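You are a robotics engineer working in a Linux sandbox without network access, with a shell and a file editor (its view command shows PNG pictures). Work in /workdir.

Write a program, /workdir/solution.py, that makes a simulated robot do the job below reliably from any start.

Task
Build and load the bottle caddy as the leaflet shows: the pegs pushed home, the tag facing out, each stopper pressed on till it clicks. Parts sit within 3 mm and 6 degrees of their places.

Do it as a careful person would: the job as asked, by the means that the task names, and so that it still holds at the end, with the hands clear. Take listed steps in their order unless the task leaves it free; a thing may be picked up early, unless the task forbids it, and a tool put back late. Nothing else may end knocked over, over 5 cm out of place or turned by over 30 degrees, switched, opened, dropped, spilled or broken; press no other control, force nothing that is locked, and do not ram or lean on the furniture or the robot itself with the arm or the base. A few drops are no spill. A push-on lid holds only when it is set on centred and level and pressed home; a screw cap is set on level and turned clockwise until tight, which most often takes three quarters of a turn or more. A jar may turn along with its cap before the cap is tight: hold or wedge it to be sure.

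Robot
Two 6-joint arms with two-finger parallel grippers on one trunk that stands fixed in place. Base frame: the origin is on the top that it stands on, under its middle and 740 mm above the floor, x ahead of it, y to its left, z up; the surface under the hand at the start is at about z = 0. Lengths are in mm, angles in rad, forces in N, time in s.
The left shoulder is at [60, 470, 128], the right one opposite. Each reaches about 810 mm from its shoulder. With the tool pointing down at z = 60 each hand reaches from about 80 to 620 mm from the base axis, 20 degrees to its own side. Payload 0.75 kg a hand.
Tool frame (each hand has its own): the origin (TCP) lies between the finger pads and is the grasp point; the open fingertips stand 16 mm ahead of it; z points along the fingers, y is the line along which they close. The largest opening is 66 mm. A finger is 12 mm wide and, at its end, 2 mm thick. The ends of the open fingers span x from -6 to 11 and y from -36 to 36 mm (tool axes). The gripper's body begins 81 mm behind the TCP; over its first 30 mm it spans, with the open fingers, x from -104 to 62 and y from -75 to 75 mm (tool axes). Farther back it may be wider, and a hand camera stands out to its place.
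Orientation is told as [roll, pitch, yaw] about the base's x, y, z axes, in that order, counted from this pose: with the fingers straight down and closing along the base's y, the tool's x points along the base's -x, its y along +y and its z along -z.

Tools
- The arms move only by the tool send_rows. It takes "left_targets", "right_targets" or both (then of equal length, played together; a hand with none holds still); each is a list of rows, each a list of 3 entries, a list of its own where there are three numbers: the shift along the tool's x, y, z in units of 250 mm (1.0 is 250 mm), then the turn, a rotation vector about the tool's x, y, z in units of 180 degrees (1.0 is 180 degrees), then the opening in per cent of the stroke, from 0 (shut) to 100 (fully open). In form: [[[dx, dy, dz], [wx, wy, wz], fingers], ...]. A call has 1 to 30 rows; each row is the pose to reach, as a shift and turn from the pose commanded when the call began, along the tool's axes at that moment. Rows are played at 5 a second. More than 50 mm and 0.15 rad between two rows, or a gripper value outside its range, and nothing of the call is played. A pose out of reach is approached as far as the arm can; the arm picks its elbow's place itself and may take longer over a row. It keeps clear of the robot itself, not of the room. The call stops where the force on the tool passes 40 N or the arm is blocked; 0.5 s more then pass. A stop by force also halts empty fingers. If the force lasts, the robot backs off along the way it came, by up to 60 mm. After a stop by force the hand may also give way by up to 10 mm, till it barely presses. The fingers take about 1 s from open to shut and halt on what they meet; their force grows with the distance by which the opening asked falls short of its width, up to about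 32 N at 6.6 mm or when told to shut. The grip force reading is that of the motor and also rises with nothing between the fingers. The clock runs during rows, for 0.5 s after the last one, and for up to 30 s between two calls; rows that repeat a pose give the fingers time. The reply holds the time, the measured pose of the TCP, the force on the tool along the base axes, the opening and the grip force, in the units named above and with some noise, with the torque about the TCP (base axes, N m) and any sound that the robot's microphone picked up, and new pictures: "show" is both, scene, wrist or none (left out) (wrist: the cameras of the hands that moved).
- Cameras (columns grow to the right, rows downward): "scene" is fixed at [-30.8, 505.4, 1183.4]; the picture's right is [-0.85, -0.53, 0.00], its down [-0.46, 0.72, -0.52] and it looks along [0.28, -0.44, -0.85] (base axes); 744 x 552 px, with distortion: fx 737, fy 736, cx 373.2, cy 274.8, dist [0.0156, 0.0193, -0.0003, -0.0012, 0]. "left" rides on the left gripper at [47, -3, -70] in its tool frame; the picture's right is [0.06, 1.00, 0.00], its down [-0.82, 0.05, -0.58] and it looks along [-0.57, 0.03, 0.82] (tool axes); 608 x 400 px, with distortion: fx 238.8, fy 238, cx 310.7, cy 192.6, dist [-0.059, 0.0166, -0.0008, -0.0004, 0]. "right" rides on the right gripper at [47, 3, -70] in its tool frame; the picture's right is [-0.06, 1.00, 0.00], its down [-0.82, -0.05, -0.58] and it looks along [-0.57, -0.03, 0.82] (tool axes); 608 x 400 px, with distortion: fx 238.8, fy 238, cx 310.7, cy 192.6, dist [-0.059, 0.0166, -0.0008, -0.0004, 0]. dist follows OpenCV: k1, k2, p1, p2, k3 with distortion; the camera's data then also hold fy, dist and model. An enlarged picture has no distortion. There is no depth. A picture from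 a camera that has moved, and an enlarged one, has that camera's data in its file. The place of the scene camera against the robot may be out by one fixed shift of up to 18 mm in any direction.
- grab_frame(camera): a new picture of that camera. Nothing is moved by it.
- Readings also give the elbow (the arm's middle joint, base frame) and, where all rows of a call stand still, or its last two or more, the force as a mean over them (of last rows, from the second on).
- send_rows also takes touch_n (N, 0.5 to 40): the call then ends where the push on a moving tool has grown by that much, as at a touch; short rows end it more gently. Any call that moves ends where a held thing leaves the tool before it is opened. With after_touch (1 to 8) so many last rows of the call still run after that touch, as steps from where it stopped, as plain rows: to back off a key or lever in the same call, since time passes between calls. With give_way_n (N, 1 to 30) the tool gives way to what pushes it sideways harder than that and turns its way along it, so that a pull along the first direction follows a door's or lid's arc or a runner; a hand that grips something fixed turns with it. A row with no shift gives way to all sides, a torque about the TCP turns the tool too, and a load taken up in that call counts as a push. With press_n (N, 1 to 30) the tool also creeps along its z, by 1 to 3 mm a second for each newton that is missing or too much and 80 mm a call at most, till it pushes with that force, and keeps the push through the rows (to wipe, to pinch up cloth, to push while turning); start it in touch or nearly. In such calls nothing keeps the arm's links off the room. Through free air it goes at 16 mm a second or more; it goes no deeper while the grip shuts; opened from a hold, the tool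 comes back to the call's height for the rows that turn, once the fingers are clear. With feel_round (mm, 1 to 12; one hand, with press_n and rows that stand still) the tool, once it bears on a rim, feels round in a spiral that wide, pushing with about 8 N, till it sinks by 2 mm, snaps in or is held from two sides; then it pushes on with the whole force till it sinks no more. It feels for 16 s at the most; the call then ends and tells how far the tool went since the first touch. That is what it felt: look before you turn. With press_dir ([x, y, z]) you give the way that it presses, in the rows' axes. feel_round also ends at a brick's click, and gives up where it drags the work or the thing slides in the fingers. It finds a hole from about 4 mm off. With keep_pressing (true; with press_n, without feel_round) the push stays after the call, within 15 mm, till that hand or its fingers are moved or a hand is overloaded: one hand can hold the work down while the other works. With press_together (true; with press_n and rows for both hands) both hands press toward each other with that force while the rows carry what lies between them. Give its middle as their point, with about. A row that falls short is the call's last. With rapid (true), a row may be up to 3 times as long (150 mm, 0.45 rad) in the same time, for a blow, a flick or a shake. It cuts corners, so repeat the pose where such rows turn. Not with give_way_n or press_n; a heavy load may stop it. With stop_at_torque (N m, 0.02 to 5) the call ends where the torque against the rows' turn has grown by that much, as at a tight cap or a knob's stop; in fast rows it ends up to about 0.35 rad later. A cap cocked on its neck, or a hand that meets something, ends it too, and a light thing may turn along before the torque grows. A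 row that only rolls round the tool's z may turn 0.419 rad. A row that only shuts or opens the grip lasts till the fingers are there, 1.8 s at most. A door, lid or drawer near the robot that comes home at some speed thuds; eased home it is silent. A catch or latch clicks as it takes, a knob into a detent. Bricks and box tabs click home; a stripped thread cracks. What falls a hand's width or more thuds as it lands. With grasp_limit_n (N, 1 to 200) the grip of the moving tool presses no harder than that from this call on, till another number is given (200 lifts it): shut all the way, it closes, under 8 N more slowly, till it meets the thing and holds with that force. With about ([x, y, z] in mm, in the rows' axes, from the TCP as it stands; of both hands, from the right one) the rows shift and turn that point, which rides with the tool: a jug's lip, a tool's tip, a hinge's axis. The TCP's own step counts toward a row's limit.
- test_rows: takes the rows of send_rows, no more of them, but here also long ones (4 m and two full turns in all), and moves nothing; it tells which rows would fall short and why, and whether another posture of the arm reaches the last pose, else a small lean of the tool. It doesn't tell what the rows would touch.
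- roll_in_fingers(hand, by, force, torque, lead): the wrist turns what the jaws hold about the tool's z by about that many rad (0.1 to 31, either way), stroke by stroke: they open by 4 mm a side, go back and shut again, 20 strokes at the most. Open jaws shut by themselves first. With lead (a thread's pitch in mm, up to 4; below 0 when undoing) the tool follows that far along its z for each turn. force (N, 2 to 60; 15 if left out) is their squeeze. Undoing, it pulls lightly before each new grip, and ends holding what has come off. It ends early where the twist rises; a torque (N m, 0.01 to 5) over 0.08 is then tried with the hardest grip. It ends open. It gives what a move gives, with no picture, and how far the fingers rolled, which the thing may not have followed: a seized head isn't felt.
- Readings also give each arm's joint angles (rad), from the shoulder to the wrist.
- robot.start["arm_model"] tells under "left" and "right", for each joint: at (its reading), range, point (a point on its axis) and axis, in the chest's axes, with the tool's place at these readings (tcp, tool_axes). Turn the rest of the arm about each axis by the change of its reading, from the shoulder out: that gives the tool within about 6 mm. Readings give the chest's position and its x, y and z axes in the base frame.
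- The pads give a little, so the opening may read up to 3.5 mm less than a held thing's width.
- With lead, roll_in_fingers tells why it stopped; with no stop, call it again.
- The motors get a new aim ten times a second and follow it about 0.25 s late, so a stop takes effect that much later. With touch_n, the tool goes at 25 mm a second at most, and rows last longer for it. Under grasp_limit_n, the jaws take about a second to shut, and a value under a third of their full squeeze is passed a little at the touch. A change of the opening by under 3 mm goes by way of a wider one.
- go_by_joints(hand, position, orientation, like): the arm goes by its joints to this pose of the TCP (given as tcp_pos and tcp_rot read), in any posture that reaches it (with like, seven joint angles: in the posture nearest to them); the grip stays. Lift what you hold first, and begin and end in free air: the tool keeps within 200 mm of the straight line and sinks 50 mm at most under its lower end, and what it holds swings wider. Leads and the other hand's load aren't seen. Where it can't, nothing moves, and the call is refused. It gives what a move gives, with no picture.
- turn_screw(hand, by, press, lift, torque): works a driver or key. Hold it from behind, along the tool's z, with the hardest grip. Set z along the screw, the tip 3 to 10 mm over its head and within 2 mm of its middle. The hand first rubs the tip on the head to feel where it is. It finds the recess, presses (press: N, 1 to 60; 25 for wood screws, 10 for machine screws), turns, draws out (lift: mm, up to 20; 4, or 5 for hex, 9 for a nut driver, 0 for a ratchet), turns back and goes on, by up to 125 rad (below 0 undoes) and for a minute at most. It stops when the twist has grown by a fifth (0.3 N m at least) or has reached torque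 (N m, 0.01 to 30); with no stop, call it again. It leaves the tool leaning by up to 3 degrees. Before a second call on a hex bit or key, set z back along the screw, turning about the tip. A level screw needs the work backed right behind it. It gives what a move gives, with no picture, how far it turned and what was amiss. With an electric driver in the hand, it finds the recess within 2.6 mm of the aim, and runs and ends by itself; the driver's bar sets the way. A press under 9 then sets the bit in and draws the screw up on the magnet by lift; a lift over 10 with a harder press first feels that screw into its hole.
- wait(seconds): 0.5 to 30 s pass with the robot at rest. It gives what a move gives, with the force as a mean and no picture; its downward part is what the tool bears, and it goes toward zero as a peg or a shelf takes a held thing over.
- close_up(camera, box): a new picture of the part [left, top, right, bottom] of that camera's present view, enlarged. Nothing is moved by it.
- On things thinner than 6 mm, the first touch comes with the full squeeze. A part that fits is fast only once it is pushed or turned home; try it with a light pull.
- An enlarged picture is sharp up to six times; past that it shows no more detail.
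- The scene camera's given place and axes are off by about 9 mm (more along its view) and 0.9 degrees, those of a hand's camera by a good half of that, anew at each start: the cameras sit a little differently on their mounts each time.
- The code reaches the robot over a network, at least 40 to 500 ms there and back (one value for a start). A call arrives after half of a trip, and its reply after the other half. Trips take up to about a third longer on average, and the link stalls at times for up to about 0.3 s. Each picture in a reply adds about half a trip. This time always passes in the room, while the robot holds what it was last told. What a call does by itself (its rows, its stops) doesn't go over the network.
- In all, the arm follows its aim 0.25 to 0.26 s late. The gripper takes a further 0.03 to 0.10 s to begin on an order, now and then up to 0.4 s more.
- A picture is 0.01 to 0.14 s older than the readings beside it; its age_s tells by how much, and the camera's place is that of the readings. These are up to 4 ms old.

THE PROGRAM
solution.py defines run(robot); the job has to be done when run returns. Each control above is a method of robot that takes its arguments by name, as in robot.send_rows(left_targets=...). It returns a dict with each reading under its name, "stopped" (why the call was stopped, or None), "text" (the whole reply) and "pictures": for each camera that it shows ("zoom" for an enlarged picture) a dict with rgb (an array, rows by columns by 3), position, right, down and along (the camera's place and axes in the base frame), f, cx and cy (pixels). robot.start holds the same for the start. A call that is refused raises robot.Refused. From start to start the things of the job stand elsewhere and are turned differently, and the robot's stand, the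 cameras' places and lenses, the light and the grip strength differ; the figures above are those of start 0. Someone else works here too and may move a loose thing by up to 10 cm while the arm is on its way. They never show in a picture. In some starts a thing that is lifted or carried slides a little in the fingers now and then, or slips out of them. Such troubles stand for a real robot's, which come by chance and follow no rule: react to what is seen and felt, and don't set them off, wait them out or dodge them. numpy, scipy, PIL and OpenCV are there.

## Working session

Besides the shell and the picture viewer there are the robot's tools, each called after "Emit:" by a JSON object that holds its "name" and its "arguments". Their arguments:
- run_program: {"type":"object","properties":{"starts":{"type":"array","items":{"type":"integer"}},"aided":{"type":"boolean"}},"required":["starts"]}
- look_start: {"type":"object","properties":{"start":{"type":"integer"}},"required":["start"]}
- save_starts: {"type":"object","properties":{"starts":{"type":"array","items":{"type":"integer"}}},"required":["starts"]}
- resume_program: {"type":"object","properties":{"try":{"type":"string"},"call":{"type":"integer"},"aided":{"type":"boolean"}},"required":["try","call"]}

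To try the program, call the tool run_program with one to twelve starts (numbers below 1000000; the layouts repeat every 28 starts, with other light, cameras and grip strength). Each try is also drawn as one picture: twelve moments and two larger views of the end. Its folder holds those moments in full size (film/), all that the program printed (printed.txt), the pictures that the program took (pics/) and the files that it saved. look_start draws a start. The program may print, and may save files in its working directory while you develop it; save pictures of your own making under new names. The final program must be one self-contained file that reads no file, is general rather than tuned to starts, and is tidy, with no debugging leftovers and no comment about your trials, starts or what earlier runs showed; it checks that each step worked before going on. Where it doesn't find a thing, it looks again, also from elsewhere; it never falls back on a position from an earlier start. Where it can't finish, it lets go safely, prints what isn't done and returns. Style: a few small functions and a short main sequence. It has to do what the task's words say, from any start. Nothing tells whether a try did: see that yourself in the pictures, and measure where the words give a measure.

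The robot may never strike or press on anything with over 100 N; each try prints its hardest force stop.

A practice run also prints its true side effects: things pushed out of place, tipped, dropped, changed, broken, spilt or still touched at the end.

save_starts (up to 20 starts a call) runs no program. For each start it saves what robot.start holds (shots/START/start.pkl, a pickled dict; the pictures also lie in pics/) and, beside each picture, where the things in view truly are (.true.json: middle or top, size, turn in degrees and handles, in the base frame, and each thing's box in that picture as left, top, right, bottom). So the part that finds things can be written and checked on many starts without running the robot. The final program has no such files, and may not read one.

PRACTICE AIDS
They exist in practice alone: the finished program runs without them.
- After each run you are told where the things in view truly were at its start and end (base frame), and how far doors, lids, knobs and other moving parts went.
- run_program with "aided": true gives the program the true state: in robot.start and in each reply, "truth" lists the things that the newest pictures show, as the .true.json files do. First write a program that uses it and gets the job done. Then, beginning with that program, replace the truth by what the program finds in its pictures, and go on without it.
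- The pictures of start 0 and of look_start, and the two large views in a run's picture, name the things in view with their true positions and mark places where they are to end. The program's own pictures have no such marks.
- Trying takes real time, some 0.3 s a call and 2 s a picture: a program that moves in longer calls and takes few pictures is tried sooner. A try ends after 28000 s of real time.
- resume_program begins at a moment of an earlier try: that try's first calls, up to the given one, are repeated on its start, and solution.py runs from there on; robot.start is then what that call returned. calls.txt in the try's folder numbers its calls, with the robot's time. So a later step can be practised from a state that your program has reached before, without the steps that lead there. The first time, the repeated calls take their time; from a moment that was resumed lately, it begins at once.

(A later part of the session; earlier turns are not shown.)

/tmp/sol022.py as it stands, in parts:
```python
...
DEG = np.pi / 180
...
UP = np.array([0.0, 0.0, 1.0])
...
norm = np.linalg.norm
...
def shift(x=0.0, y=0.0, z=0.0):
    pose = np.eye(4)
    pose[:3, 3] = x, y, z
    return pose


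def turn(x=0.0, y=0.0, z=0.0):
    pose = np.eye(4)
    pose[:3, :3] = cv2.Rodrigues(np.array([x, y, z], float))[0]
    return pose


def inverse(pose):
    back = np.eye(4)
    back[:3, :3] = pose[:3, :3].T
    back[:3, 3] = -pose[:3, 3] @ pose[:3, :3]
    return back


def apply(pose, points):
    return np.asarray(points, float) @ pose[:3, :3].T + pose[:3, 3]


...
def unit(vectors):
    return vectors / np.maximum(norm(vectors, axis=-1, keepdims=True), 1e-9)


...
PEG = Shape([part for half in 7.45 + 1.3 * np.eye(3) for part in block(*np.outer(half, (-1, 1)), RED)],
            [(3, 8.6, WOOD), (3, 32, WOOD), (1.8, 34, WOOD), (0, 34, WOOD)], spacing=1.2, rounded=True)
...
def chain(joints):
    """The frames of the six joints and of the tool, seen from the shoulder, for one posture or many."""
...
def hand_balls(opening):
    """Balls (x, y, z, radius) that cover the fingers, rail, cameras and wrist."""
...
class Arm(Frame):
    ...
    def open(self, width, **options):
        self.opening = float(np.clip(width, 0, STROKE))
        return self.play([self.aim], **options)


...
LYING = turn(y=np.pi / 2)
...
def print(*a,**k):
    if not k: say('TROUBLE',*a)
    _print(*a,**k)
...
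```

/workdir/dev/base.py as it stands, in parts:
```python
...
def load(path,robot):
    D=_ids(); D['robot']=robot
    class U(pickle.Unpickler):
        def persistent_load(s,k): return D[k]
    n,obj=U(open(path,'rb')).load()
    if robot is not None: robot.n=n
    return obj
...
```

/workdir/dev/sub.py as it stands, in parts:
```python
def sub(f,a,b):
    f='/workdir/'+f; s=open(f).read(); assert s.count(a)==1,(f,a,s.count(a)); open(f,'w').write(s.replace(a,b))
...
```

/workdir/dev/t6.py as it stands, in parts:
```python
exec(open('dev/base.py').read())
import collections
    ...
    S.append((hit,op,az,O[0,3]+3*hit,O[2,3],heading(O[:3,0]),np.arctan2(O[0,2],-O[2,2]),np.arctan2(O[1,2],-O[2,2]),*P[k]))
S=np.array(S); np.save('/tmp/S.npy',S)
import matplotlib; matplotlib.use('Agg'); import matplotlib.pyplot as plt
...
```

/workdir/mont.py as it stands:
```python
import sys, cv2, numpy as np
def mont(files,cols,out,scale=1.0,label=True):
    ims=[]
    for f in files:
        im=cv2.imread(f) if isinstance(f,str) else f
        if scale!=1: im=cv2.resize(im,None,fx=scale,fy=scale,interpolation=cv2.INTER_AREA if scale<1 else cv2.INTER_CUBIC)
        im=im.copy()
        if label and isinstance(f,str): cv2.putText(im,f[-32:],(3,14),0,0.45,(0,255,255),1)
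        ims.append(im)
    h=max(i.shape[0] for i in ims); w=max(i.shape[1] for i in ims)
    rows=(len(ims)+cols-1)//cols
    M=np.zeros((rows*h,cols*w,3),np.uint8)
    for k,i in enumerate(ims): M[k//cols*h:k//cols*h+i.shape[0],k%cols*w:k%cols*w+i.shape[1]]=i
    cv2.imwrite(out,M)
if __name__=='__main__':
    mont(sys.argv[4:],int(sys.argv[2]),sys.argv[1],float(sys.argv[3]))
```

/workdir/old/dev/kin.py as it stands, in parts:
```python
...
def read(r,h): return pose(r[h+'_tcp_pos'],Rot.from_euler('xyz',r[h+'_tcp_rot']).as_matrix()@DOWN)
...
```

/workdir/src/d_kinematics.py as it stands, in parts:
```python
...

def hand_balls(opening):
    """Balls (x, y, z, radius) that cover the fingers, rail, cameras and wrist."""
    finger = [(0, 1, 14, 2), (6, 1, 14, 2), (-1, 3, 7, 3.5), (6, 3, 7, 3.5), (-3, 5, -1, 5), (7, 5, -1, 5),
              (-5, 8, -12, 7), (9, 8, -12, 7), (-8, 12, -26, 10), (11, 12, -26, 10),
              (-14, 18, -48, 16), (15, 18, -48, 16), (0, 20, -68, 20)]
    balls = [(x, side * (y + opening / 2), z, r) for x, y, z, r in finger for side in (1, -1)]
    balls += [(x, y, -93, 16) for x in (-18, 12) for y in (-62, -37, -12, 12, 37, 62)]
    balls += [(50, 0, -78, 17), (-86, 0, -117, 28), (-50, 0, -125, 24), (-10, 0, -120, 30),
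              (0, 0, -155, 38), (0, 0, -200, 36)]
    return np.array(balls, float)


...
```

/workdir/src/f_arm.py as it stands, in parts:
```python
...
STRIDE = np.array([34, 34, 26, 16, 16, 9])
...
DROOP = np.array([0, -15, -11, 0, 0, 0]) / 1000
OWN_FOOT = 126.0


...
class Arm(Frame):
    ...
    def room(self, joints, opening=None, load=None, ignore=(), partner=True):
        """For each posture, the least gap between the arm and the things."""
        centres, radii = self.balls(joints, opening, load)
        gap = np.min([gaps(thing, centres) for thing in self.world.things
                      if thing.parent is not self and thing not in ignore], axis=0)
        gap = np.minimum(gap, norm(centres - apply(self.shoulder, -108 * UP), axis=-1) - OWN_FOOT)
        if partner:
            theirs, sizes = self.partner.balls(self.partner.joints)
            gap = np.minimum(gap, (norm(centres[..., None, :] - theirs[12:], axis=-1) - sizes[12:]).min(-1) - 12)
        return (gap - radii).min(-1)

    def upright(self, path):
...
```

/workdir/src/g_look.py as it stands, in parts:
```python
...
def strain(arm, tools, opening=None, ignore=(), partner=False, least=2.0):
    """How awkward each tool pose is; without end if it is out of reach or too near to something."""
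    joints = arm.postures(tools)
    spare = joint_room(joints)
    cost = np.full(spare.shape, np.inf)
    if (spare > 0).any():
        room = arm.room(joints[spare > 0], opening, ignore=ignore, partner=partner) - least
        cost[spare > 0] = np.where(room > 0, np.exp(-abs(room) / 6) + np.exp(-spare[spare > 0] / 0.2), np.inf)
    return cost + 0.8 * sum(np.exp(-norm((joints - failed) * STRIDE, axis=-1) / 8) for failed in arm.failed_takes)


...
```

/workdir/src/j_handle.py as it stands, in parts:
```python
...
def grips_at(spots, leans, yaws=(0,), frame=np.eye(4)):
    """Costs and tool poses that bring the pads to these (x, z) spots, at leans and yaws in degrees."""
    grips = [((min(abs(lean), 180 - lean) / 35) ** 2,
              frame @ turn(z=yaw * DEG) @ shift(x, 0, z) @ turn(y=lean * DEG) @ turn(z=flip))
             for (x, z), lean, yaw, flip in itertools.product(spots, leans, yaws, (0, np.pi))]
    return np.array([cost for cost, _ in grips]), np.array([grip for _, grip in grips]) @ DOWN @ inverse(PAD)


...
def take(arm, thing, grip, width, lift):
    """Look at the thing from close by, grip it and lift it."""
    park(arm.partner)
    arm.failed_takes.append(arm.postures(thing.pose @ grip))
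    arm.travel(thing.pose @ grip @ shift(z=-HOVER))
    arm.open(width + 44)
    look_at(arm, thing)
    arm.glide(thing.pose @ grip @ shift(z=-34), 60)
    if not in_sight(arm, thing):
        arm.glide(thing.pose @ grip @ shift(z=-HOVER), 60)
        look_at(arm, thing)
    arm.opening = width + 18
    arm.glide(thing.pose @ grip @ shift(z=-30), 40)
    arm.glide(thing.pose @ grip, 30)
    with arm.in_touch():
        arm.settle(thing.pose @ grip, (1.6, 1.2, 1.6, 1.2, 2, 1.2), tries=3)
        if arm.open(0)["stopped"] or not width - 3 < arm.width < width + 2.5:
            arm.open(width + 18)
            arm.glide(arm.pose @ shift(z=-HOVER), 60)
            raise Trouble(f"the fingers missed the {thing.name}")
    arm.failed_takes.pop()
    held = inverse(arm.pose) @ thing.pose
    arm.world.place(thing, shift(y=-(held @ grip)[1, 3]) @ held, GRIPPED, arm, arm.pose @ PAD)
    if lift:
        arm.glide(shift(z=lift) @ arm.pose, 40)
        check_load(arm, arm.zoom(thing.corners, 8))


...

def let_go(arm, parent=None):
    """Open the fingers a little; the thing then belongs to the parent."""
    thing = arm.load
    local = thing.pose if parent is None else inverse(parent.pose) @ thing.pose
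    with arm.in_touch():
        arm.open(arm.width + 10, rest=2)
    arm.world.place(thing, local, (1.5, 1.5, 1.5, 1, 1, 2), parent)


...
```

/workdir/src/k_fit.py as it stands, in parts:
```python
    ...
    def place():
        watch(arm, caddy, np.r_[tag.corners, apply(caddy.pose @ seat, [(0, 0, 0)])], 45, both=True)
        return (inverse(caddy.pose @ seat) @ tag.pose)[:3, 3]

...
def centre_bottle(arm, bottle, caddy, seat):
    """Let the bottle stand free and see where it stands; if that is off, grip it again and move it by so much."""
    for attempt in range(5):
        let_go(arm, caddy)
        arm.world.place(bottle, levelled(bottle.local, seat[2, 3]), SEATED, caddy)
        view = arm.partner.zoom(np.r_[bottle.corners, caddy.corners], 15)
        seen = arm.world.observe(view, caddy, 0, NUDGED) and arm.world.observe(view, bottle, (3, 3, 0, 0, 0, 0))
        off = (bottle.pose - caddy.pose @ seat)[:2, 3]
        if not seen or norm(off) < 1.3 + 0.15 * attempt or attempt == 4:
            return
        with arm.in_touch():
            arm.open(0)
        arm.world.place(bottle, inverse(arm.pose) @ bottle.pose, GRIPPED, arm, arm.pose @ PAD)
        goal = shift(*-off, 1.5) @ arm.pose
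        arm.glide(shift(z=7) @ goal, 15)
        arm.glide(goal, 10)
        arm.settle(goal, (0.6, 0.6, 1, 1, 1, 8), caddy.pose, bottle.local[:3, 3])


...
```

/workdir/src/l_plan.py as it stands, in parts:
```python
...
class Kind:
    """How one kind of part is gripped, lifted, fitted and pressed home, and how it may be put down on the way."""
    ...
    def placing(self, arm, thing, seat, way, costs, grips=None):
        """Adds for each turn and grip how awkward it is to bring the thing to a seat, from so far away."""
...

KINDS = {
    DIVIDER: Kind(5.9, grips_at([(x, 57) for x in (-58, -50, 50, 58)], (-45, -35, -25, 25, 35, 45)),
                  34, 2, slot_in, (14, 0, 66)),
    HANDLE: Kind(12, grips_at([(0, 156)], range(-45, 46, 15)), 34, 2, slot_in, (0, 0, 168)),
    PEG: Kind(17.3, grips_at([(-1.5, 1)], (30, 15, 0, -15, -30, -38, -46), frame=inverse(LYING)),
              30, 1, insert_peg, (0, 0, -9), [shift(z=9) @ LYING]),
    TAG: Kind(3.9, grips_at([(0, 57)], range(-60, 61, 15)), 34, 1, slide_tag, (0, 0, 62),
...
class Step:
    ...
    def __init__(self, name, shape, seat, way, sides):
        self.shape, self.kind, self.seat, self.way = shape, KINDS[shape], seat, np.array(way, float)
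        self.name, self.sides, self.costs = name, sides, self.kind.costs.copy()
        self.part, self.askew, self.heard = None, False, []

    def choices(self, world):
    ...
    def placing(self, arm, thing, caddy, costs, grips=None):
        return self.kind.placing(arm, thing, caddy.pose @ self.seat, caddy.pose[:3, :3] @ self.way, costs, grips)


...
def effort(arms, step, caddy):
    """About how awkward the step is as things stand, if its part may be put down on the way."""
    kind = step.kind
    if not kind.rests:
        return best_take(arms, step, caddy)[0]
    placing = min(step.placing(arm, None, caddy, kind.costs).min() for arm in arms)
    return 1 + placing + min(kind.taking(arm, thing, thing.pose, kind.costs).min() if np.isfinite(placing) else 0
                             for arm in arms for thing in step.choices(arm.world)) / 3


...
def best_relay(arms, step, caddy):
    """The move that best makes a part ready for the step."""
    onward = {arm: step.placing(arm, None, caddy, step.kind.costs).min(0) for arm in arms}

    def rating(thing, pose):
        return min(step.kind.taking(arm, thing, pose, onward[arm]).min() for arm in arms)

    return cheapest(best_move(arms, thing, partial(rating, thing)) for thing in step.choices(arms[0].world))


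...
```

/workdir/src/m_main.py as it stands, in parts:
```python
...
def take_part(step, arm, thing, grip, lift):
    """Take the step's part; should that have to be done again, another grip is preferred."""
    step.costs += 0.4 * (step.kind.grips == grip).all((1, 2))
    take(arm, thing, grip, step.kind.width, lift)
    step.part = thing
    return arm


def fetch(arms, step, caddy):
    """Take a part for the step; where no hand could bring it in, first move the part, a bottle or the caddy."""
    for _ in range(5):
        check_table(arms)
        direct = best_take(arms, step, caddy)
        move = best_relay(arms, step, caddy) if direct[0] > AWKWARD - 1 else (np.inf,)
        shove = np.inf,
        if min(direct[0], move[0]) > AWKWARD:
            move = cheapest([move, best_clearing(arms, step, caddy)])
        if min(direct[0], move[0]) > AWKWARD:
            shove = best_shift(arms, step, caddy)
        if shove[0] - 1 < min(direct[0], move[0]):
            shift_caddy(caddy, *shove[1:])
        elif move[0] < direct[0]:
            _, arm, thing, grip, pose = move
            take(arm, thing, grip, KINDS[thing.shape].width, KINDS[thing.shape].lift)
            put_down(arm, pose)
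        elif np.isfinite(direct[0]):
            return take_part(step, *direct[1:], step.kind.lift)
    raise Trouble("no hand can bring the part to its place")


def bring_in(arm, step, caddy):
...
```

```bash
cd /workdir && cat > dev/t7.py <<'E'
exec(open('dev/base.py').read())
from scipy.optimize import least_squares
S=np.load('/tmp/S.npy'); S=S[S[:,0]>0]; J=S[:,8:]; T=shift(z=128)@chain(J)[6]
T[:,:2,3]+=3*unit(T[:,:2,3]); G=np.random.default_rng(0)
def parts(p):
    B=p[1:].reshape(-1,4); B=np.r_[B,B*(1,-1,1,1)]
    C=B[:,:3]@np.swapaxes(T[:,:3,:3],1,2)+T[:,None,:3,3]
    return np.hypot(norm(C[...,:2],axis=-1),np.maximum(C[...,2]-p[0],0))-B[:,3]
f=lambda p:parts(p).min(1)
for K in (2,3,4):
    R=[least_squares(f,np.r_[G.uniform(20,120),np.c_[G.normal(0,25,K),G.uniform(0,70,K),G.uniform(-130,10,K),G.uniform(110,140,K)].ravel()],loss='soft_l1',f_scale=2,max_nfev=150) for _ in range(25)]
    r=min(R,key=lambda r:r.cost); print(K,r.x[0].round(),r.x[1:].reshape(-1,4).round().tolist(),np.bincount(parts(r.x).argmin(1)%K),np.percentile(f(r.x),[0,2,10,50,90,98,100]).round(1))
E
python3 dev/t7.py; python3 -c "
import pickle
print(pickle.load(open('/workdir/shots/0/start.pkl','rb'))['arm_model']['left']['range'])"
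```

```text
2 40.0 [[3.0, 37.0, -20.0, 135.0], [-5.0, 31.0, -98.0, 165.0]] [224 166] [-18.4 -13.4  -8.9   0.2   8.3  14.8  29.3]
3 41.0 [[3.0, 37.0, -21.0, 135.0], [-5.0, 34.0, -94.0, 161.0], [147.0, 32.0, -75.0, 37.0]] [225 155  10] [-18.5 -13.3  -8.9   0.2   7.1  12.5  31. ]
4 42.0 [[-6.0, 34.0, -95.0, 160.0], [55.0, -2.0, -140.0, 143.0], [-12.0, 45.0, -15.0, 121.0], [17.0, 49.0, -19.0, 120.0]] [131  19  74 166] [-18.8 -13.2  -8.5  -0.1   7.1  12.1  30.8]
[[-3.05433, 3.05433], [-1.81514, 1.22173], [0.0, 0.0], [0.03491, 3.10669], [-3.05433, 3.05433], [-1.8326, 2.19911], [-3.05433, 3.05433]]
```

```bash
cd /workdir && cat > dev/t7.py <<'E'
exec(open('dev/base.py').read())
from scipy.optimize import least_squares
S=np.load('/tmp/S.npy'); S=S[S[:,0]>0]; J=S[:,8:]; T=shift(z=128)@chain(J)[6]
T[:,:2,3]+=3*unit(T[:,:2,3]); G=np.random.default_rng(0)
def parts(p):
    B=p[1:].reshape(-1,4); B=np.r_[B,B*(1,-1,1,1)]
    C=B[:,:3]@np.swapaxes(T[:,:3,:3],1,2)+T[:,None,:3,3]
    return np.hypot(norm(C[...,:2],axis=-1),np.maximum(C[...,2]-p[0],0))-B[:,3]
p=np.array([40,3,37,-20,135,-5,31,-98,165.]); e=parts(p).min(1); w=parts(p).argmin(1)%2
for k in (0,1):
  for n,x in (('az',S[:,2]/DEG),('op',S[:,1]),('z',S[:,4]),('|yaw|',abs(S[:,5])/DEG),('lean',S[:,6]/DEG),('j3',J[:,2]*100)):
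    o=np.argsort(x[w==k]); print(k,n,[(round(a.mean()),round(b.mean()),round(b.std())) for a,b in zip(np.array_split(x[w==k][o],9),np.array_split(e[w==k][o],9))])
E
python3 dev/t7.py | tr -d ' '; python3 - <<'E'
import pickle
D=pickle.load(open('/workdir/runs/023_start1/body.pkl','rb'))
for d in D[:4]: print(d[3][:230])
E
```

```text
0az[(-100,-1,8),(-70,-5,5),(-42,2,5),(-17,2,6),(3,0,4),(24,2,7),(52,0,7),(79,-4,6),(102,4,6)]
0op[(50,1,6),(50,1,6),(50,0,6),(68,-1,6),(70,-1,7),(70,3,7),(84,-2,8),(100,-1,6),(100,1,7)]
0z[(20,-3,7),(20,-3,6),(30,0,8),(42,3,7),(60,-1,6),(60,-1,6),(84,2,6),(90,0,5),(90,3,6)]
0|yaw|[(32,2,7),(63,1,6),(82,-2,5),(97,-2,5),(111,0,6),(125,2,6),(137,3,7),(153,-2,9),(171,-2,6)]
0lean[(-28,-2,10),(-16,-2,8),(-12,-1,5),(-7,2,6),(-2,1,5),(0,2,7),(0,0,5),(2,-1,5),(10,0,6)]
0j3[(248,2,9),(255,0,6),(258,0,6),(260,0,5),(262,-2,7),(264,-1,6),(266,2,7),(269,-1,8),(275,-2,6)]
1az[(-95,0,5),(-69,-3,7),(-43,0,6),(-18,6,9),(6,-1,8),(24,1,7),(41,2,7),(68,0,6),(97,0,6)]
1op[(50,-1,6),(50,2,7),(50,0,6),(62,3,7),(70,0,7),(70,1,8),(88,0,6),(100,0,9),(100,-1,7)]
1z[(20,1,8),(20,0,7),(20,0,6),(20,2,6),(20,0,7),(23,2,9),(30,2,5),(37,-1,7),(73,-3,7)]
1|yaw|[(32,1,9),(57,-1,7),(74,1,4),(91,-2,5),(109,3,5),(124,1,5),(139,-1,7),(156,1,7),(169,3,12)]
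1lean[(-2,1,5),(0,-1,5),(0,0,6),(1,1,4),(6,2,6),(11,1,6),(15,7,10),(21,0,7),(30,-6,6)]
1j3[(265,5,4),(268,4,4),(269,1,8),(271,-1,5),(274,0,5),(277,0,6),(279,2,9),(281,0,8),(285,-7,8)]
left hand would fall short: row 18, 19, 20, 21, 22, 23, 24, 25, 26, 27, 28, 29, 30 (row 18: the arm would meet the robot's body; short by 6.0 mm and 0.0 rad; no clear posture reaches the last pose from here)
right hand would fall short: row 23, 24, 25, 26, 27, 28, 29, 30 (row 23: the arm would meet the robot's body; short by 5.0 mm and 0.0 rad; no clear posture reaches the last pose from here)
left hand would fall short: row 17, 18, 19, 20, 21, 22, 23, 24, 25, 26, 27, 28, 29, 30 (row 17: the arm would meet the robot's body; short by 4.0 mm and 0.0 rad; no clear posture reaches the last pose from here)
right hand would fall short: row 22, 23, 24, 25, 26, 27, 28, 29, 30 (row 22: the arm would meet the robot's body; short by 4.0 mm and 0.0 rad; no clear posture reaches the last pose from here)
```

```bash
cd /workdir && cat > dev/t7.py <<'E'
exec(open('dev/base.py').read())
from scipy.optimize import least_squares
S=np.load('/tmp/S.npy'); S=S[S[:,0]>0]; J=S[:,8:]; T=shift(z=128)@chain(J)[6]
T[:,:2,3]+=3*unit(T[:,:2,3]); G=np.random.default_rng(0)
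B=hand_balls(66); C=B[:,:3]@np.swapaxes(T[:,:3,:3],1,2)+T[:,None,:3,3]
C1=np.array([apply(turn(z=-j[0]),c) for j,c in zip(J,C)])
def box(C,p): return (norm(np.maximum(abs(C)-p[:3],0),axis=-1)-B[:,3])[:,use].min(1)-p[3]
def parts(p): return np.c_[box(C,p[:4]),box(C,p[4:8]),box(C1,p[8:12])]
f=lambda p:parts(p).min(1)
for name,use in (('all',np.arange(len(B))),('nocam',np.r_[0:38,41:44])):
    R=[least_squares(f,np.array([40,100,15,50,50,50,60,50,40,40,150,30.])*G.uniform(.5,1.4,12),bounds=(0,250),loss='soft_l1',f_scale=2,max_nfev=80) for _ in range(20)]
    r=min(R,key=lambda r:r.cost); print(name,r.x.reshape(-1,4).round().tolist(),np.bincount(parts(r.x).argmin(1)),np.percentile(f(r.x),[0,2,10,50,90,98,100]).round(1))
def parts(p):
    B=p[3:].reshape(-1,4); B=np.r_[B,B*(1,-1,1,1)]
    C=B[:,:3]@np.swapaxes(T[:,:3,:3],1,2)+T[:,None,:3,3]
    return norm(np.maximum(abs(C)-p[:3],0),axis=-1)-B[:,3]
for K in (2,3):
    R=[least_squares(f,np.r_[G.uniform(5,60,3),np.c_[G.normal(0,25,K),G.uniform(0,70,K),G.uniform(-130,10,K),G.uniform(90,120,K)].ravel()],loss='soft_l1',f_scale=2,max_nfev=150) for _ in range(20)]
    r=min(R,key=lambda r:r.cost); print(K,r.x[:3].round(),r.x[3:].reshape(-1,4).round().tolist(),np.bincount(parts(r.x).argmin(1)%K),np.percentile(f(r.x),[0,2,10,50,90,98,100]).round(1))
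E
python3 dev/t7.py
```

```text
all [[58.0, 83.0, 81.0, 8.0], [83.0, 47.0, 71.0, 21.0], [103.0, 38.0, 89.0, 0.0]] [ 59 115 216] [-15.2 -10.   -7.   -0.2   6.8  11.4  26. ]
nocam [[50.0, 35.0, 68.0, 53.0], [46.0, 78.0, 125.0, 0.0], [101.0, 42.0, 95.0, 0.0]] [166  21 203] [-12.5  -9.2  -5.5  -0.2   6.6  18.6  39.2]
2 [15. 13. 47.] [[-5.0, 30.0, -97.0, 147.0], [2.0, 36.0, -22.0, 118.0]] [168 222] [-18.2 -13.   -8.2  -0.2   8.1  13.9  29.2]
3 [18. 16. 52.] [[21.0, 54.0, -35.0, 97.0], [-0.0, 37.0, -11.0, 108.0], [-7.0, 28.0, -101.0, 143.0]] [123 133 134] [-17.7 -12.6  -8.   -0.1   7.3  12.3  26.8]
```

```bash
cd /workdir && for d in runs/022*; do echo -n "${d#runs/022_start}: "; awk '/^== .*stopper/{exit} /^== .*bottle/{printf "\n   "; b=1} b&&/^LET_GO/{g=1; ty=$0; sub(/.*caddy /,"",ty); sub(/\] .*/,"]",ty)} b&&g&&/bottle.* at /{s=$0; sub(/.* at /,"",s); printf "%s", s; if(/NOT/)printf "NS"; g=0} b&&/bottle.* at /{l=$0; sub(/.* at /,"",l)} b&&/^RESULT/{printf " R%s y%s | ", l, ty}' $d/log.txt; echo; done; grep -c BRACED runs/022*/log.txt | tr '\n' ' '
```

```text
121: 
   [1.4 0.6][ 0.4 -0.2] R[ 0.5 -0.2] y[1. 0.] | 
   [-0.3 -1.4][ 1.8 -0.6][-1.3 0.8] R[-1.1 0.6] y[0.5 0.9] | 
   [2. 0.7][-0.9 -0.4] R[-1. -0.1] y[ 0.5 -0.9] | 
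   [-2.3 -0.1][ 0.6 -0.7] R[ 0.5 -0.7] y[0.9 0.5] | 
127: 
141: 
   [ 1.1 -0.3] R[ 1.3 -0.3] y[-1. 0.] | 
   [-0. 2.3][-0.2 -1.6][ 0.3 -0.6] R[ 0.1 -0.4] y[ 1. -0.] | 
   [-1.7 -0.1][-0.8 1.6][-1. 0.6] R[-0.6 0.6] y[1. 0.] | 
   [-1. 0.1] R[-1.1 0.1] y[ 1. -0.] | 
142: 
143: 
   [ 2.3 -0. ][-2.1 -0.9][-1.2 -1. ] R[-1.1 -1. ] y[ 0.5 -0.9] | 
   [-1.5 -0.2][1.4 2.1][-0. -0.8] R[-0.1 -0.5] y[-0.9 0.5] | 
   [ 2. -0.8][1.4 0.6][ 0.1 -0.1] R[-0. -0.4] y[-0.9 0.5] | 
   [0.3 0.5] R[0.2 0.7] y[-0.5 -0.9] | 
145: 
   [ 0.4 -1.4][-0.9 0.2] R[-1.1 -0.1] y[-0. -1.] | 
   [-0.7 2.4][-0.5 0.4] R[-2. -1.1] y[-0.5 -0.9] | [-1.8 1.5][ 1.1 -0.3] R[ 0.9 -0.4] y[-1. -0.] | 
   [ 1.1 -0.5] R[ 1.1 -0.6] y[0.9 0.5] | 
   [1.9 2.3][ 0.2 -0.2] R[2.6 2.2] y[0.9 0.5] | [-1.2 1.1][1.1 1.5][-0. -0.2] R[-0.3 -0.3] y[-0.9 0.5] | 
147: 
154: 
   [-2.1 1.9][-0.1 0.5] R[-0.2 0.8] y[1. 0.] | 
   [-0.5 1.7][-0.7 -0.3] R[-0.6 -0.2] y[1. 0.] | 
   [-1.2 0.5] R[-1.3 0.5] y[1. 0.] | 
   [-0.9 0.2] R[-1. 0.2] y[1. 0.] | 
156: 
   [-2.5 -0.3][0.6 1.6][-0.3 0. ] R[-0.3 0. ] y[-1. -0.] | 
   [-0.1 1.1] R[-0.2 1.2] y[-0.9 0.5] | 
   [-1.2 -2.4][-1. -0.1] R[-1.2 0.6] y[-1. -0.] | 
   [-0.3 1.1] R[-0.2 1.2] y[-0.5 -0.9] | 
159: 
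   [ 1.5 -0.1][ 1.2 -1.8][0. 0.7] R[0.1 0.6] y[1. 0.] | 
   [-0.6 -3.8][-0.6 0.6] R[-0.5 0.6] y[-1. -0.] | 
   [-0. 0.3] R[-0.2 0.3] y[-1. -0.] | 
   [0.9 1. ][1.3 0.1]NS R[1.4 2.4] y[-1. -0.] | [ 1.2 -0.8][0.5 0.6] R[0.6 0.8] y[1. 0.] | 
160: 
   [-0.5 0.7] R[-0.7 0.8] y[ 0.5 -0.9] | 
   [-1.9 1.2][0.3 0.4] R[0.4 0.6] y[-1. 0.] | 
   [-0.2 -1.1] R[-0.4 -0.9] y[ 0.9 -0.5] | 
   [1.4 2.2][-0.5 -0.6] R[-0.6 -0.5] y[ 0.9 -0.5] | 
162: 
   [-1.8 0.5][0.3 1. ] R[0.2 1. ] y[-1. 0.] | 
   [1.9 1.4][-1.7 1.6][-0.1 -0.5] R[-0.2 -0.3] y[-0.9 -0.5] | 
   [ 2.4 -0.9][-1.8 1.9][0.6 0.4] R[0.8 0.6] y[ 1. -0.] | 
   [1.4 0.1][ 0.7 -1. ] R[ 0.8 -0.9] y[-0.9 -0.5] | 
runs/022_start121/log.txt:0 runs/022_start127/log.txt:0 runs/022_start141/log.txt:0 runs/022_start142/log.txt:0 runs/022_start143/log.txt:0 runs/022_start145/log.txt:0 runs/022_start147/log.txt:1 runs/022_start154/log.txt:1 runs/022_start156/log.txt:0 runs/022_start159/log.txt:0 runs/022_start160/log.txt:0 runs/022_start162/log.txt:0 
```

```bash
cd /workdir && for s in 147 154; do grep -B3 -A18 BRACED runs/022_start$s/log.txt | grep -E "^c[0-9]+ [PF]|peg.*rel|TROUBLE|BRAC|RESULT" | sed 's/\/[0-9]* s[0-9.]* \[[^]]*\]//' | cut -c1-100; done; echo; grep -B52 "find its hole" runs/022_start141/log.txt | grep -E "^c[0-9]+ [PF]|peg.*rel|TROUBLE|BRAC|RESULT|settle|NOT" | sed 's/ s[0-9.]* \[[^]]*\]//' | cut -c1-100
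```

```text
o36 c169 peg 0.95   rel [ 0.5 -1. -14.3 0. -0.8 0.2]
o37 c170 peg 0.73   rel [ 0.4 0.5 -14.9 0.2 0.3 0. ]
BRACED right 1.0
c175 F [-4. 5. -4.] rel [ 0.2 -0.3 -13.2 0.3 0.1 -0.1]
c176 P [-5. 8. -3.] rel [ 0.2 -0.6 -12.3 -0.3 0.2 -0.4]  
c176 P [-1. -7. 1.] [82.6 -0.5 75.3]  
c177 P [-3. 5. -2.] rel [-0.3 -2.3 -7.1 -0. 0.2 -0.1]  
c177 P [ -1. -10. 3.] [80.8 -0.1 74.5]  
c178 P [-7. 11. -3.] rel [-0.3 -0.2 -6.1 0.2 0.1 0.1]  
c178 P [ -1. -11. 1.] [77.9 0.1 75.4]  
c179 P [-5. 12. -2.] rel [-0.3 0.1 -6. -0. 0.2 0.1]  
c179 P [ -2. -13. 3.] [76.2 0.1 75.3]  
c180 P [-3. 14. -2.] rel [-0.4 0.6 -6.5 0.1 0.2 0.2]  
c180 P [ -4. -17. 4.] [75.1 0.6 75.4]  
c181 P [ 0. 14. -1.] rel [-0.5 0.9 -6.5 0.3 0.2 0.3]  
c181 P [ -5. -20. 4.] [74.8 0.7 75.4]  
c182 P [-0. 18. -2.] rel [-0.5 1.1 -6.6 0.4 0.3 0.4]  
c182 P [ -7. -21. 5.] [74.4 0.8 75.2]  
c183 P [-4. 6. -2.] rel [-0.6 0.6 -7.7 0.6 0.6 0.1]  
o66 c268 peg 0.85 0.84 0.71   rel [ -0.9 -0.5 -11.4 0.7 -0.6 0.1]
o67 c269 peg 0.76   rel [ 1.2 -0.6 -11.7 0.6 -0.5 1. ]
BRACED right -1.0
c274 F [-5. 8. -2.] rel [ 1.6 1. -10.7 -0.1 0.3 0.4]
c275 P [-7. 11. -1.] rel [ 1.5 -0.1 -9.8 0.3 0.3 0.3]  
c275 P [11. 4. -4.] [-104.8 -1.9 66.8]  
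c276 P [-6. 10. -2.] rel [-0.1 -0.9 -7.3 0.1 0.1 -0.2]  
c276 P [13. 5. -4.] [-103.7 -2. 66.4]  
c277 P [-8. 12. -3.] rel [ 1.3 -0.7 -4.6 0. 0.1 -0.2]  
c277 P [13. 4. -3.] [-102.6 -1.4 66.2]  
c278 P [-8. 13. -3.] rel [ 0.5 -0.1 -2.2 0.2 0.1 0.1]  
c278 P [ 9. 2. -5.] [-97.6 -0.4 65.8]  
c279 P [-10. 15. -2.] rel [ 0.5 -0.3 -0.9 0.2 0.2 0.2]  
c279 P [15. 3. -3.] [-98.6 -0.6 65.6]  
c280 P [-12. 18. -2.] rel [ 1.8 -1.2 -0. 0.1 0.4 0.1]  
c280 P [13. -0. -4.] [-99.2 -0.7 65.8]  
c281 P [-14. 19. -2.] rel [ 1.8 -2.3 0.3 -0.2 0.5 -0.2]  
c281 P [15. -3. -4.] [-99.1 -0.5 65.8]  
c282 P [-16. 20. -2.] rel [ 1.7 -2.4 0.6 -0.1 0.4 -0.3]  

settle 0.6 in 3
c183 F [-2. 7. -4.] rel [ 2.3 -2.5 -23.1 -0.5 -0.1 -0.3]
o44 c184 peg 0.77 0.79 0.83 /23  rel [ 2. -2.1 -25.7 -0.2 0.1 -0.3]
o45 c185 peg 0.81 /47  rel [ 2. -4.3 -26.5 0.2 -0.3 -0.4]
c186 F [-11. 14. -1.] rel [ 3.4 -5.8 -38.4 0.1 -0.5 -0.5]
o46 c187 peg 0.88 /48  rel [ 3.2 -6. -38.3 -0. -0.3 -0.5]
o47 c188 peg 0.71 /42  rel [ 3.1 -8. -39.2 0.2 -0.5 -0.7]
o48 c190 peg 0.85 0.84 0.84 /33  rel [ 2.5 -0. -31.9 0.3 0. -0.2]
o49 c191 peg 0.79 /43  rel [ 2.8 -2.5 -32.6 0.2 -0.4 -0.2]
settle 0.9 in 5
c197 F [-7. 11. -3.] rel [ 0.5 -2.5 -22. -0.3 -0.1 -0.2]
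o50 c198 peg 0.77 0.80 0.80 /25  rel [ 0.1 -1. -25.8 0.2 -0. -0.2]
o51 c199 peg 0.81 /48  rel [ 0.1 -3.5 -26.4 0.3 -0.6 -0.4]
c200 F [-11. 14. -2.] rel [ -0.9 -5.3 -40.4 0.1 -0.8 -0.5]
o52 c201 peg 0.90 /52  rel [ -0.9 -5.5 -40.2 0. -0.4 -0.5]
o53 c202 peg 0.80 /44  rel [ -1. -7.5 -40.8 0.3 -0.4 -0.6]
o54 c204 peg 0.88 /33  rel [ -0. 0.5 -32.9 0.4 -0. 0.1]
o55 c205 peg 0.84 /43  rel [ 0.1 -2. -33.6 0.3 -0.3 -0. ]
settle 0.5 in 5
c211 F [-6. 9. -1.] rel [ -0.6 -0.5 -20.9 -0.5 -0. 0.2]
o56 c212 peg 0.75 0.75 0.75 /20  rel [ -0.6 3.2 -24.5 0.5 0. 0.2]
o57 c213 peg 0.90 /52  rel [ -0.4 0.7 -25.1 0.6 -0.1 0.1]
c214 F [-11. 13. -1.] rel [ -1.6 1.1 -36.9 0.3 -0.1 0.3]
o58 c215 peg 0.83 0.83 0.81 /46  rel [ -1.7 1.1 -36.4 0.3 0.1 0.3]
o59 c216 peg 0.79 /43  rel [ -1.6 -1.2 -37. 0.4 -0.1 0.3]
o60 c218 peg 0.75 0.74 0.74 /36  rel [ 4.1 0.1 -30.6 -0.1 -0. -0.3]
o61 c219 peg 0.79 /42  rel [ 4.7 -1.9 -30.6 -0.2 -0.5 -0.3]
settle 0.9 in 3
c223 F [-6. 11. -2.] rel [ 2.7 -2.5 -20.7 -0.3 -0. -0.2]
o62 c224 peg 0.69 0.69 0.72 /29  rel [ 2.2 2.9 -25.7 1. 0.1 -0.2]
o63 c225 peg 0.82 /51  rel [ 2.3 0.7 -26.3 1.1 -0.1 -0.4]
c226 F [-9. 13. -1.] rel [ 1.7 -0.7 -39.3 1. -0. -0.1]
TROUBLE peg: the peg doesn't find its hole
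```

```bash
cd /workdir && for k in divider handle peg tag stopper; do echo -n "$k: "; for d in runs/020* runs/022*; do awk -v k=$k '/^== /{if(b)printf "%d ", n; b=($3==k); n=0} b&&/^settle/{n++} b&&/^TAKE/{n--} b&&/^(PRESS|BRACED)/{n-=($1=="PRESS_PEGS")+1}' $d/log.txt; done; echo; done; grep -h "RESULT.*stopper" runs/022*/log.txt | sed 's/RESULT.*stopper//' | tr -d "'" | tr '\n' ';' | cut -c1-1900; echo; grep -c "^PRESS_DOWN" runs/022*/log.txt | sed 's/.*://' | tr '\n' ' '; grep -h "== end" runs/022*/log.txt | tr '\n' ' '
```

```text
divider: 2 2 3 2 2 2 2 2 4 2 2 2 2 2 3 2 2 2 4 2 2 2 2 2 
handle: 2 2 2 3 2 2 2 2 2 2 2 2 2 2 2 2 2 2 2 2 2 2 2 2 
peg: 1 1 0 2 2 1 1 1 1 1 1 1 1 1 1 1 4 0 2 1 1 4 1 1 1 1 3 0 6 1 3 0 1 1 1 1 2 0 1 3 1 1 1 1 1 0 1 1 
tag: 1 2 1 1 1 1 1 2 1 1 1 1 1 1 1 1 1 1 1 
stopper: 1 1 1 1 1 1 1 1 1 1 1 1 1 1 0 1 1 1 1 1 1 1 1 1 1 1 1 1 1 1 1 1 1 1 1 1 1 1 1 1 1 1 0 1 1 1 1 1 1 1 0 1 1 1 1 1 1 1 1 1 1 1 1 1 1 1 1 1 1 1 1 
 [ 0.1 0. -0.4 -0.7 -0.1 -0. ] [snap]; [-0.2 -0.2 -1.1 1.2 -0. 0. ] [snap]; [ 0.4 -0.3 -0.5 -0.1 0.9 0. ] [snap]; [-0.5 -0.2 -0.9 -0.7 -0.4 -0. ] [snap]; [-0.1 0.3 -0.2 1. -0.6 -0. ] [snap]; [ 0.2 -0.2 -1. -0.4 -0.3 -0. ] [snap]; [ 0.5 -0.3 0.4 -0.5 0.2 -0. ] [snap]; [ 0.4 0.2 -0.7 1. -0.4 -0. ] [snap]; [-0.3 0.2 -0.8 -0.1 -0.6 0. ] [snap]; [ 0.3 0.3 -0.3 0.6 -0.2 -0. ] [snap]; [ 0.3 -0.7 0.1 -0.8 -0.7 -0. ] [snap]; [-0.4 -0.3 -0.4 -1.2 0.5 0. ] [snap]; [ 0.4 -0. -0.7 -1. -0.2 0. ] [snap]; [-0.1 -0.2 -1. -0.9 -0.6 -0. ] [snap]; [ 0.2 0.5 -1.2 1.2 0.2 -0. ] [snap]; [-0.7 -0.5 -1.2 0.5 0.5 -0. ] [snap]; [ 0.2 0.2 -0.9 -0.7 -0.2 0. ] [snap]; [ 0.1 0.6 -0.1 1.2 -0.2 -0. ] [snap]; [ 0.2 0. -0.4 0.3 -0. -0. ] [snap]; [-0.4 0. -0.2 -1. 0.3 0. ] [snap]; [-0.2 0.2 -0.8 0.2 -0.9 0. ] [snap]; [ 0.5 -0.8 -0.9 -0.4 0.6 -0. ] [snap]; [-0.4 0.5 -1.6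 0.5 -0.2 -0. ] [snap]; [ 0.1 0.1 -0.5 0.1 0.6 -0. ] [snap]; [-0.5 0.5 -0.1 0.4 0.4 -0. ] [snap]; [ 0.4 0.6 -0.3 0.3 -0.1 -0. ] [snap]; [ 0.4 0.1 -0.5 0. 0.2 -0. ] [snap]; [ 0. 0.4 -1.4 0.2 1.1 -0. ] [snap]; [-0.4 0. -1.4 0.1 -0.1 -0. ] [snap]; [ 0.4 -0.5 -0.9 -0. -0.9 -0. ] [snap]; [ 0.1 0.7 -0.8 0.7 -0.3 -0. ] [snap]; [ 0.1 -0.3 -0.3 -0.4 -0.9 0. ] [snap]; [ 0.6 -0.2 -0.6 -0.8 -0.3 0. ] [snap]; [ 0.2 -0.4 -0.6 0.1 0.1 0. ] [snap];

0 0 0 0 0 0 0 0 0 0 0 0 == end 669 cpu 102 == end 244 cpu 248 == end 687 cpu 2738 == end 218 cpu 191 == end 579 cpu 90 == end 679 cpu 100 == end 247 cpu 191 == end 676 cpu 105 == end 579 cpu 95 == end 627 cpu 95 == end 589 cpu 91 == end 596 cpu 89 
```

```bash
cd /workdir && cat > /tmp/e3.py <<'E'
exec(open('dev/sub.py').read())
sub('src/f_arm.py','''        gap = np.minimum(gap, norm(centres - apply(self.shoulder, -108 * UP), axis=-1) - OWN_FOOT)
''','')
sub('src/f_arm.py','OWN_FOOT = 126.0\n','')
sub('src/f_arm.py','        return (gap - radii).min(-1)\n','        return np.minimum((gap - radii).min(-1), foot_gap(joints) + 12)\n')
sub('src/d_kinematics.py','''def hand_balls(''','''def foot_gap(joints):
    """About how far the hand is from where the robot stops it short of the arm's own foot."""
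    guard = np.array([(3, 37, -20, 1), (3, -37, -20, 1), (-5, 31, -98, 1), (-5, -31, -98, 1)])
    x, y, z, _ = np.moveaxis(chain(joints)[6] @ guard.T, -2, 0)
    return (norm([x, y, np.maximum(z + 88, 0)], axis=0) - (135, 135, 165, 165)).min(-1)


def hand_balls(''')
sub('src/g_look.py','''    return cost + 0.8 * sum(np.exp(-norm((joints - failed) * STRIDE, axis=-1) / 8) for failed in arm.failed_takes)
''','''    tried = sum(np.exp(-norm((joints - failed) * STRIDE, axis=-1) / 8) for failed in arm.failed_takes)
    return cost + 0.8 * tried + 4 / (1 + np.exp(foot_gap(joints) / 5))
''')
sub('src/l_plan.py','''KINDS = {
''','''def peg_grips():
    """Grips square to the peg's head, and costlier ones across its corners that will do to move it on the table."""
    costs, grips = grips_at([(-1.5, 1)], (30, 15, 0, -15, -30, -38, -46), (-45, -25, 0, 25, 45), inverse(LYING))
    return costs + 10 * abs(grips[:, 2, 1]), grips


KINDS = {
''')
sub('src/l_plan.py','''    PEG: Kind(17.3, grips_at([(-1.5, 1)], (30, 15, 0, -15, -30, -38, -46), frame=inverse(LYING)),
              30, 1, insert_peg, (0, 0, -9), [shift(z=9) @ LYING]),''','''    PEG: Kind(17.3, peg_grips(), 30, 1, insert_peg, (0, 0, -9), [shift(z=9) @ LYING]),''')
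sub('src/l_plan.py','''        self.name, self.sides, self.costs = name, sides, self.kind.costs.copy()
        self.part, self.askew, self.heard = None, False, []
''','''        self.name, self.sides, self.part, self.askew, self.heard = name, sides, None, False, []
        self.costs = np.where(abs(self.kind.grips[:, 2, 1]) < 0.1, self.kind.costs, np.inf)
''')
sub('src/l_plan.py','step.placing(arm, None, caddy, kind.costs).min() for','step.placing(arm, None, caddy, step.costs).min() for')
sub('src/l_plan.py','step.placing(arm, None, caddy, step.kind.costs).min(0)','step.placing(arm, None, caddy, step.costs).min(0)')
sub('src/j_handle.py','''not width - 3 < arm.width < width + 2.5:''','''not -3 < arm.width - width < 2.5 + 10 * abs(grip[2, 1]):''')
sub('src/j_handle.py','''def let_go(arm, parent=None):''','''def let_go(arm, parent=None, gap=10):''')
sub('src/j_handle.py','arm.open(arm.width + 10, rest=2)','arm.open(arm.width + gap, rest=3)')
sub('src/k_fit.py','''        let_go(arm, caddy)
        arm.world.place(bottle, levelled''','''        let_go(arm, caddy, gap=15)
        arm.world.place(bottle, levelled''')
sub('src/m_main.py','''            return take_part(step, *direct[1:], step.kind.lift)
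''','''            return take_part(step, *direct[1:], step.kind.lift)
        else:
            break
''')
E
python3 /tmp/e3.py; cat dev/t1.py dev/fake.py
```

```text
exec(open('/workdir/dev/base.py').read()); exec(open('/workdir/dev/fake.py').read())
robot=Fake(0); w=World(); L,R=arms=Arm(robot,'left',w),Arm(robot,'right',w); L.partner,R.partner=R,L
park(L);park(R)
ch=cheapest; last=[0]
for s in range(int(sys.argv[1]),28,2):
    w.things[5:]=true_things(truth(s)); c=w.all(CADDY)[0]; out=[]; t0=time.time()
    far=lambda st:-norm(apply(c.pose,st.seat[:3,3])-R.shoulder[:3,3])
    def take(a,t,g,*x): a.t=t
    def put_down(a,p): a.t.local=p; out.append(a.side[0]+('>' if a.t.shape is st.shape else 'B>'))
    def shift_caddy(c,a,g,wd,m): c.local=caddy_path(c.local,m)[-1]; out.append('%s[%d %d %d]'%(a.side[0],*(m/[1,1,DEG])))
    for st in BUILDING[:4]:
        if not loose(w,st.shape): out.append('?'); continue
        try: a=fetch(arms,st,c); out.append(a.side[0]+'%.1f'%best_take(arms,st,c)[0]); t=a.t
        except Trouble: out.append('--'); t=loose(w,st.shape)[0]
        t.parent,t.local=c,st.seat
    P=[[best_poke(a,apply(p.pose,(2,0,-17)),p.pose[:3,2]) for a,p in zip(o,w.all(PEG))] for o in (arms,arms[::-1])]
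    print(s,*out,np.array([[q[0] for q in p] for p in P]).ravel(),'%.0fs'%(time.time()-t0))
class Fake:
    """kinematic stand-in: perfect arms, no pictures"""
    class Refused(Exception): pass
    def __init__(s,n):
        s.start=pickle.load(open(f'/workdir/shots/{n}/start.pkl','rb')); s.start['truth']=truth(n)
        s.r=dict(s.start); s.P={h:readpose(s.r,h) for h in('left','right')}; s.calls=0; s.rows=0
    def send_rows(s,**k):
        s.calls+=1
        for h in s.P:
            rows=k.get(h+'_targets')
            if rows:
                s.rows+=len(rows); last=s.P[h]
                for r in rows:
                    T=s.P[h]@from_twist(np.r_[np.array(r[0])*250,np.array(r[1])*np.pi]); d=to_twist(inverse(last)@T); last=T
                    assert norm(d[:3])<50 and norm(d[3:])<.15,d
                s.P[h]=T; s.r=dict(s.r); s.r[h+'_tcp_pos']=T[:3,3]; s.r[h+'_tcp_rot']=Rotation.from_matrix((T@DOWN)[:3,:3]).as_euler('xyz'); s.r[h+'_gripper_width']=rows[-1][2]*.66
        s.r['stopped']=None; s.r['text']=''; s.r['pictures']={}
        return s.r
```

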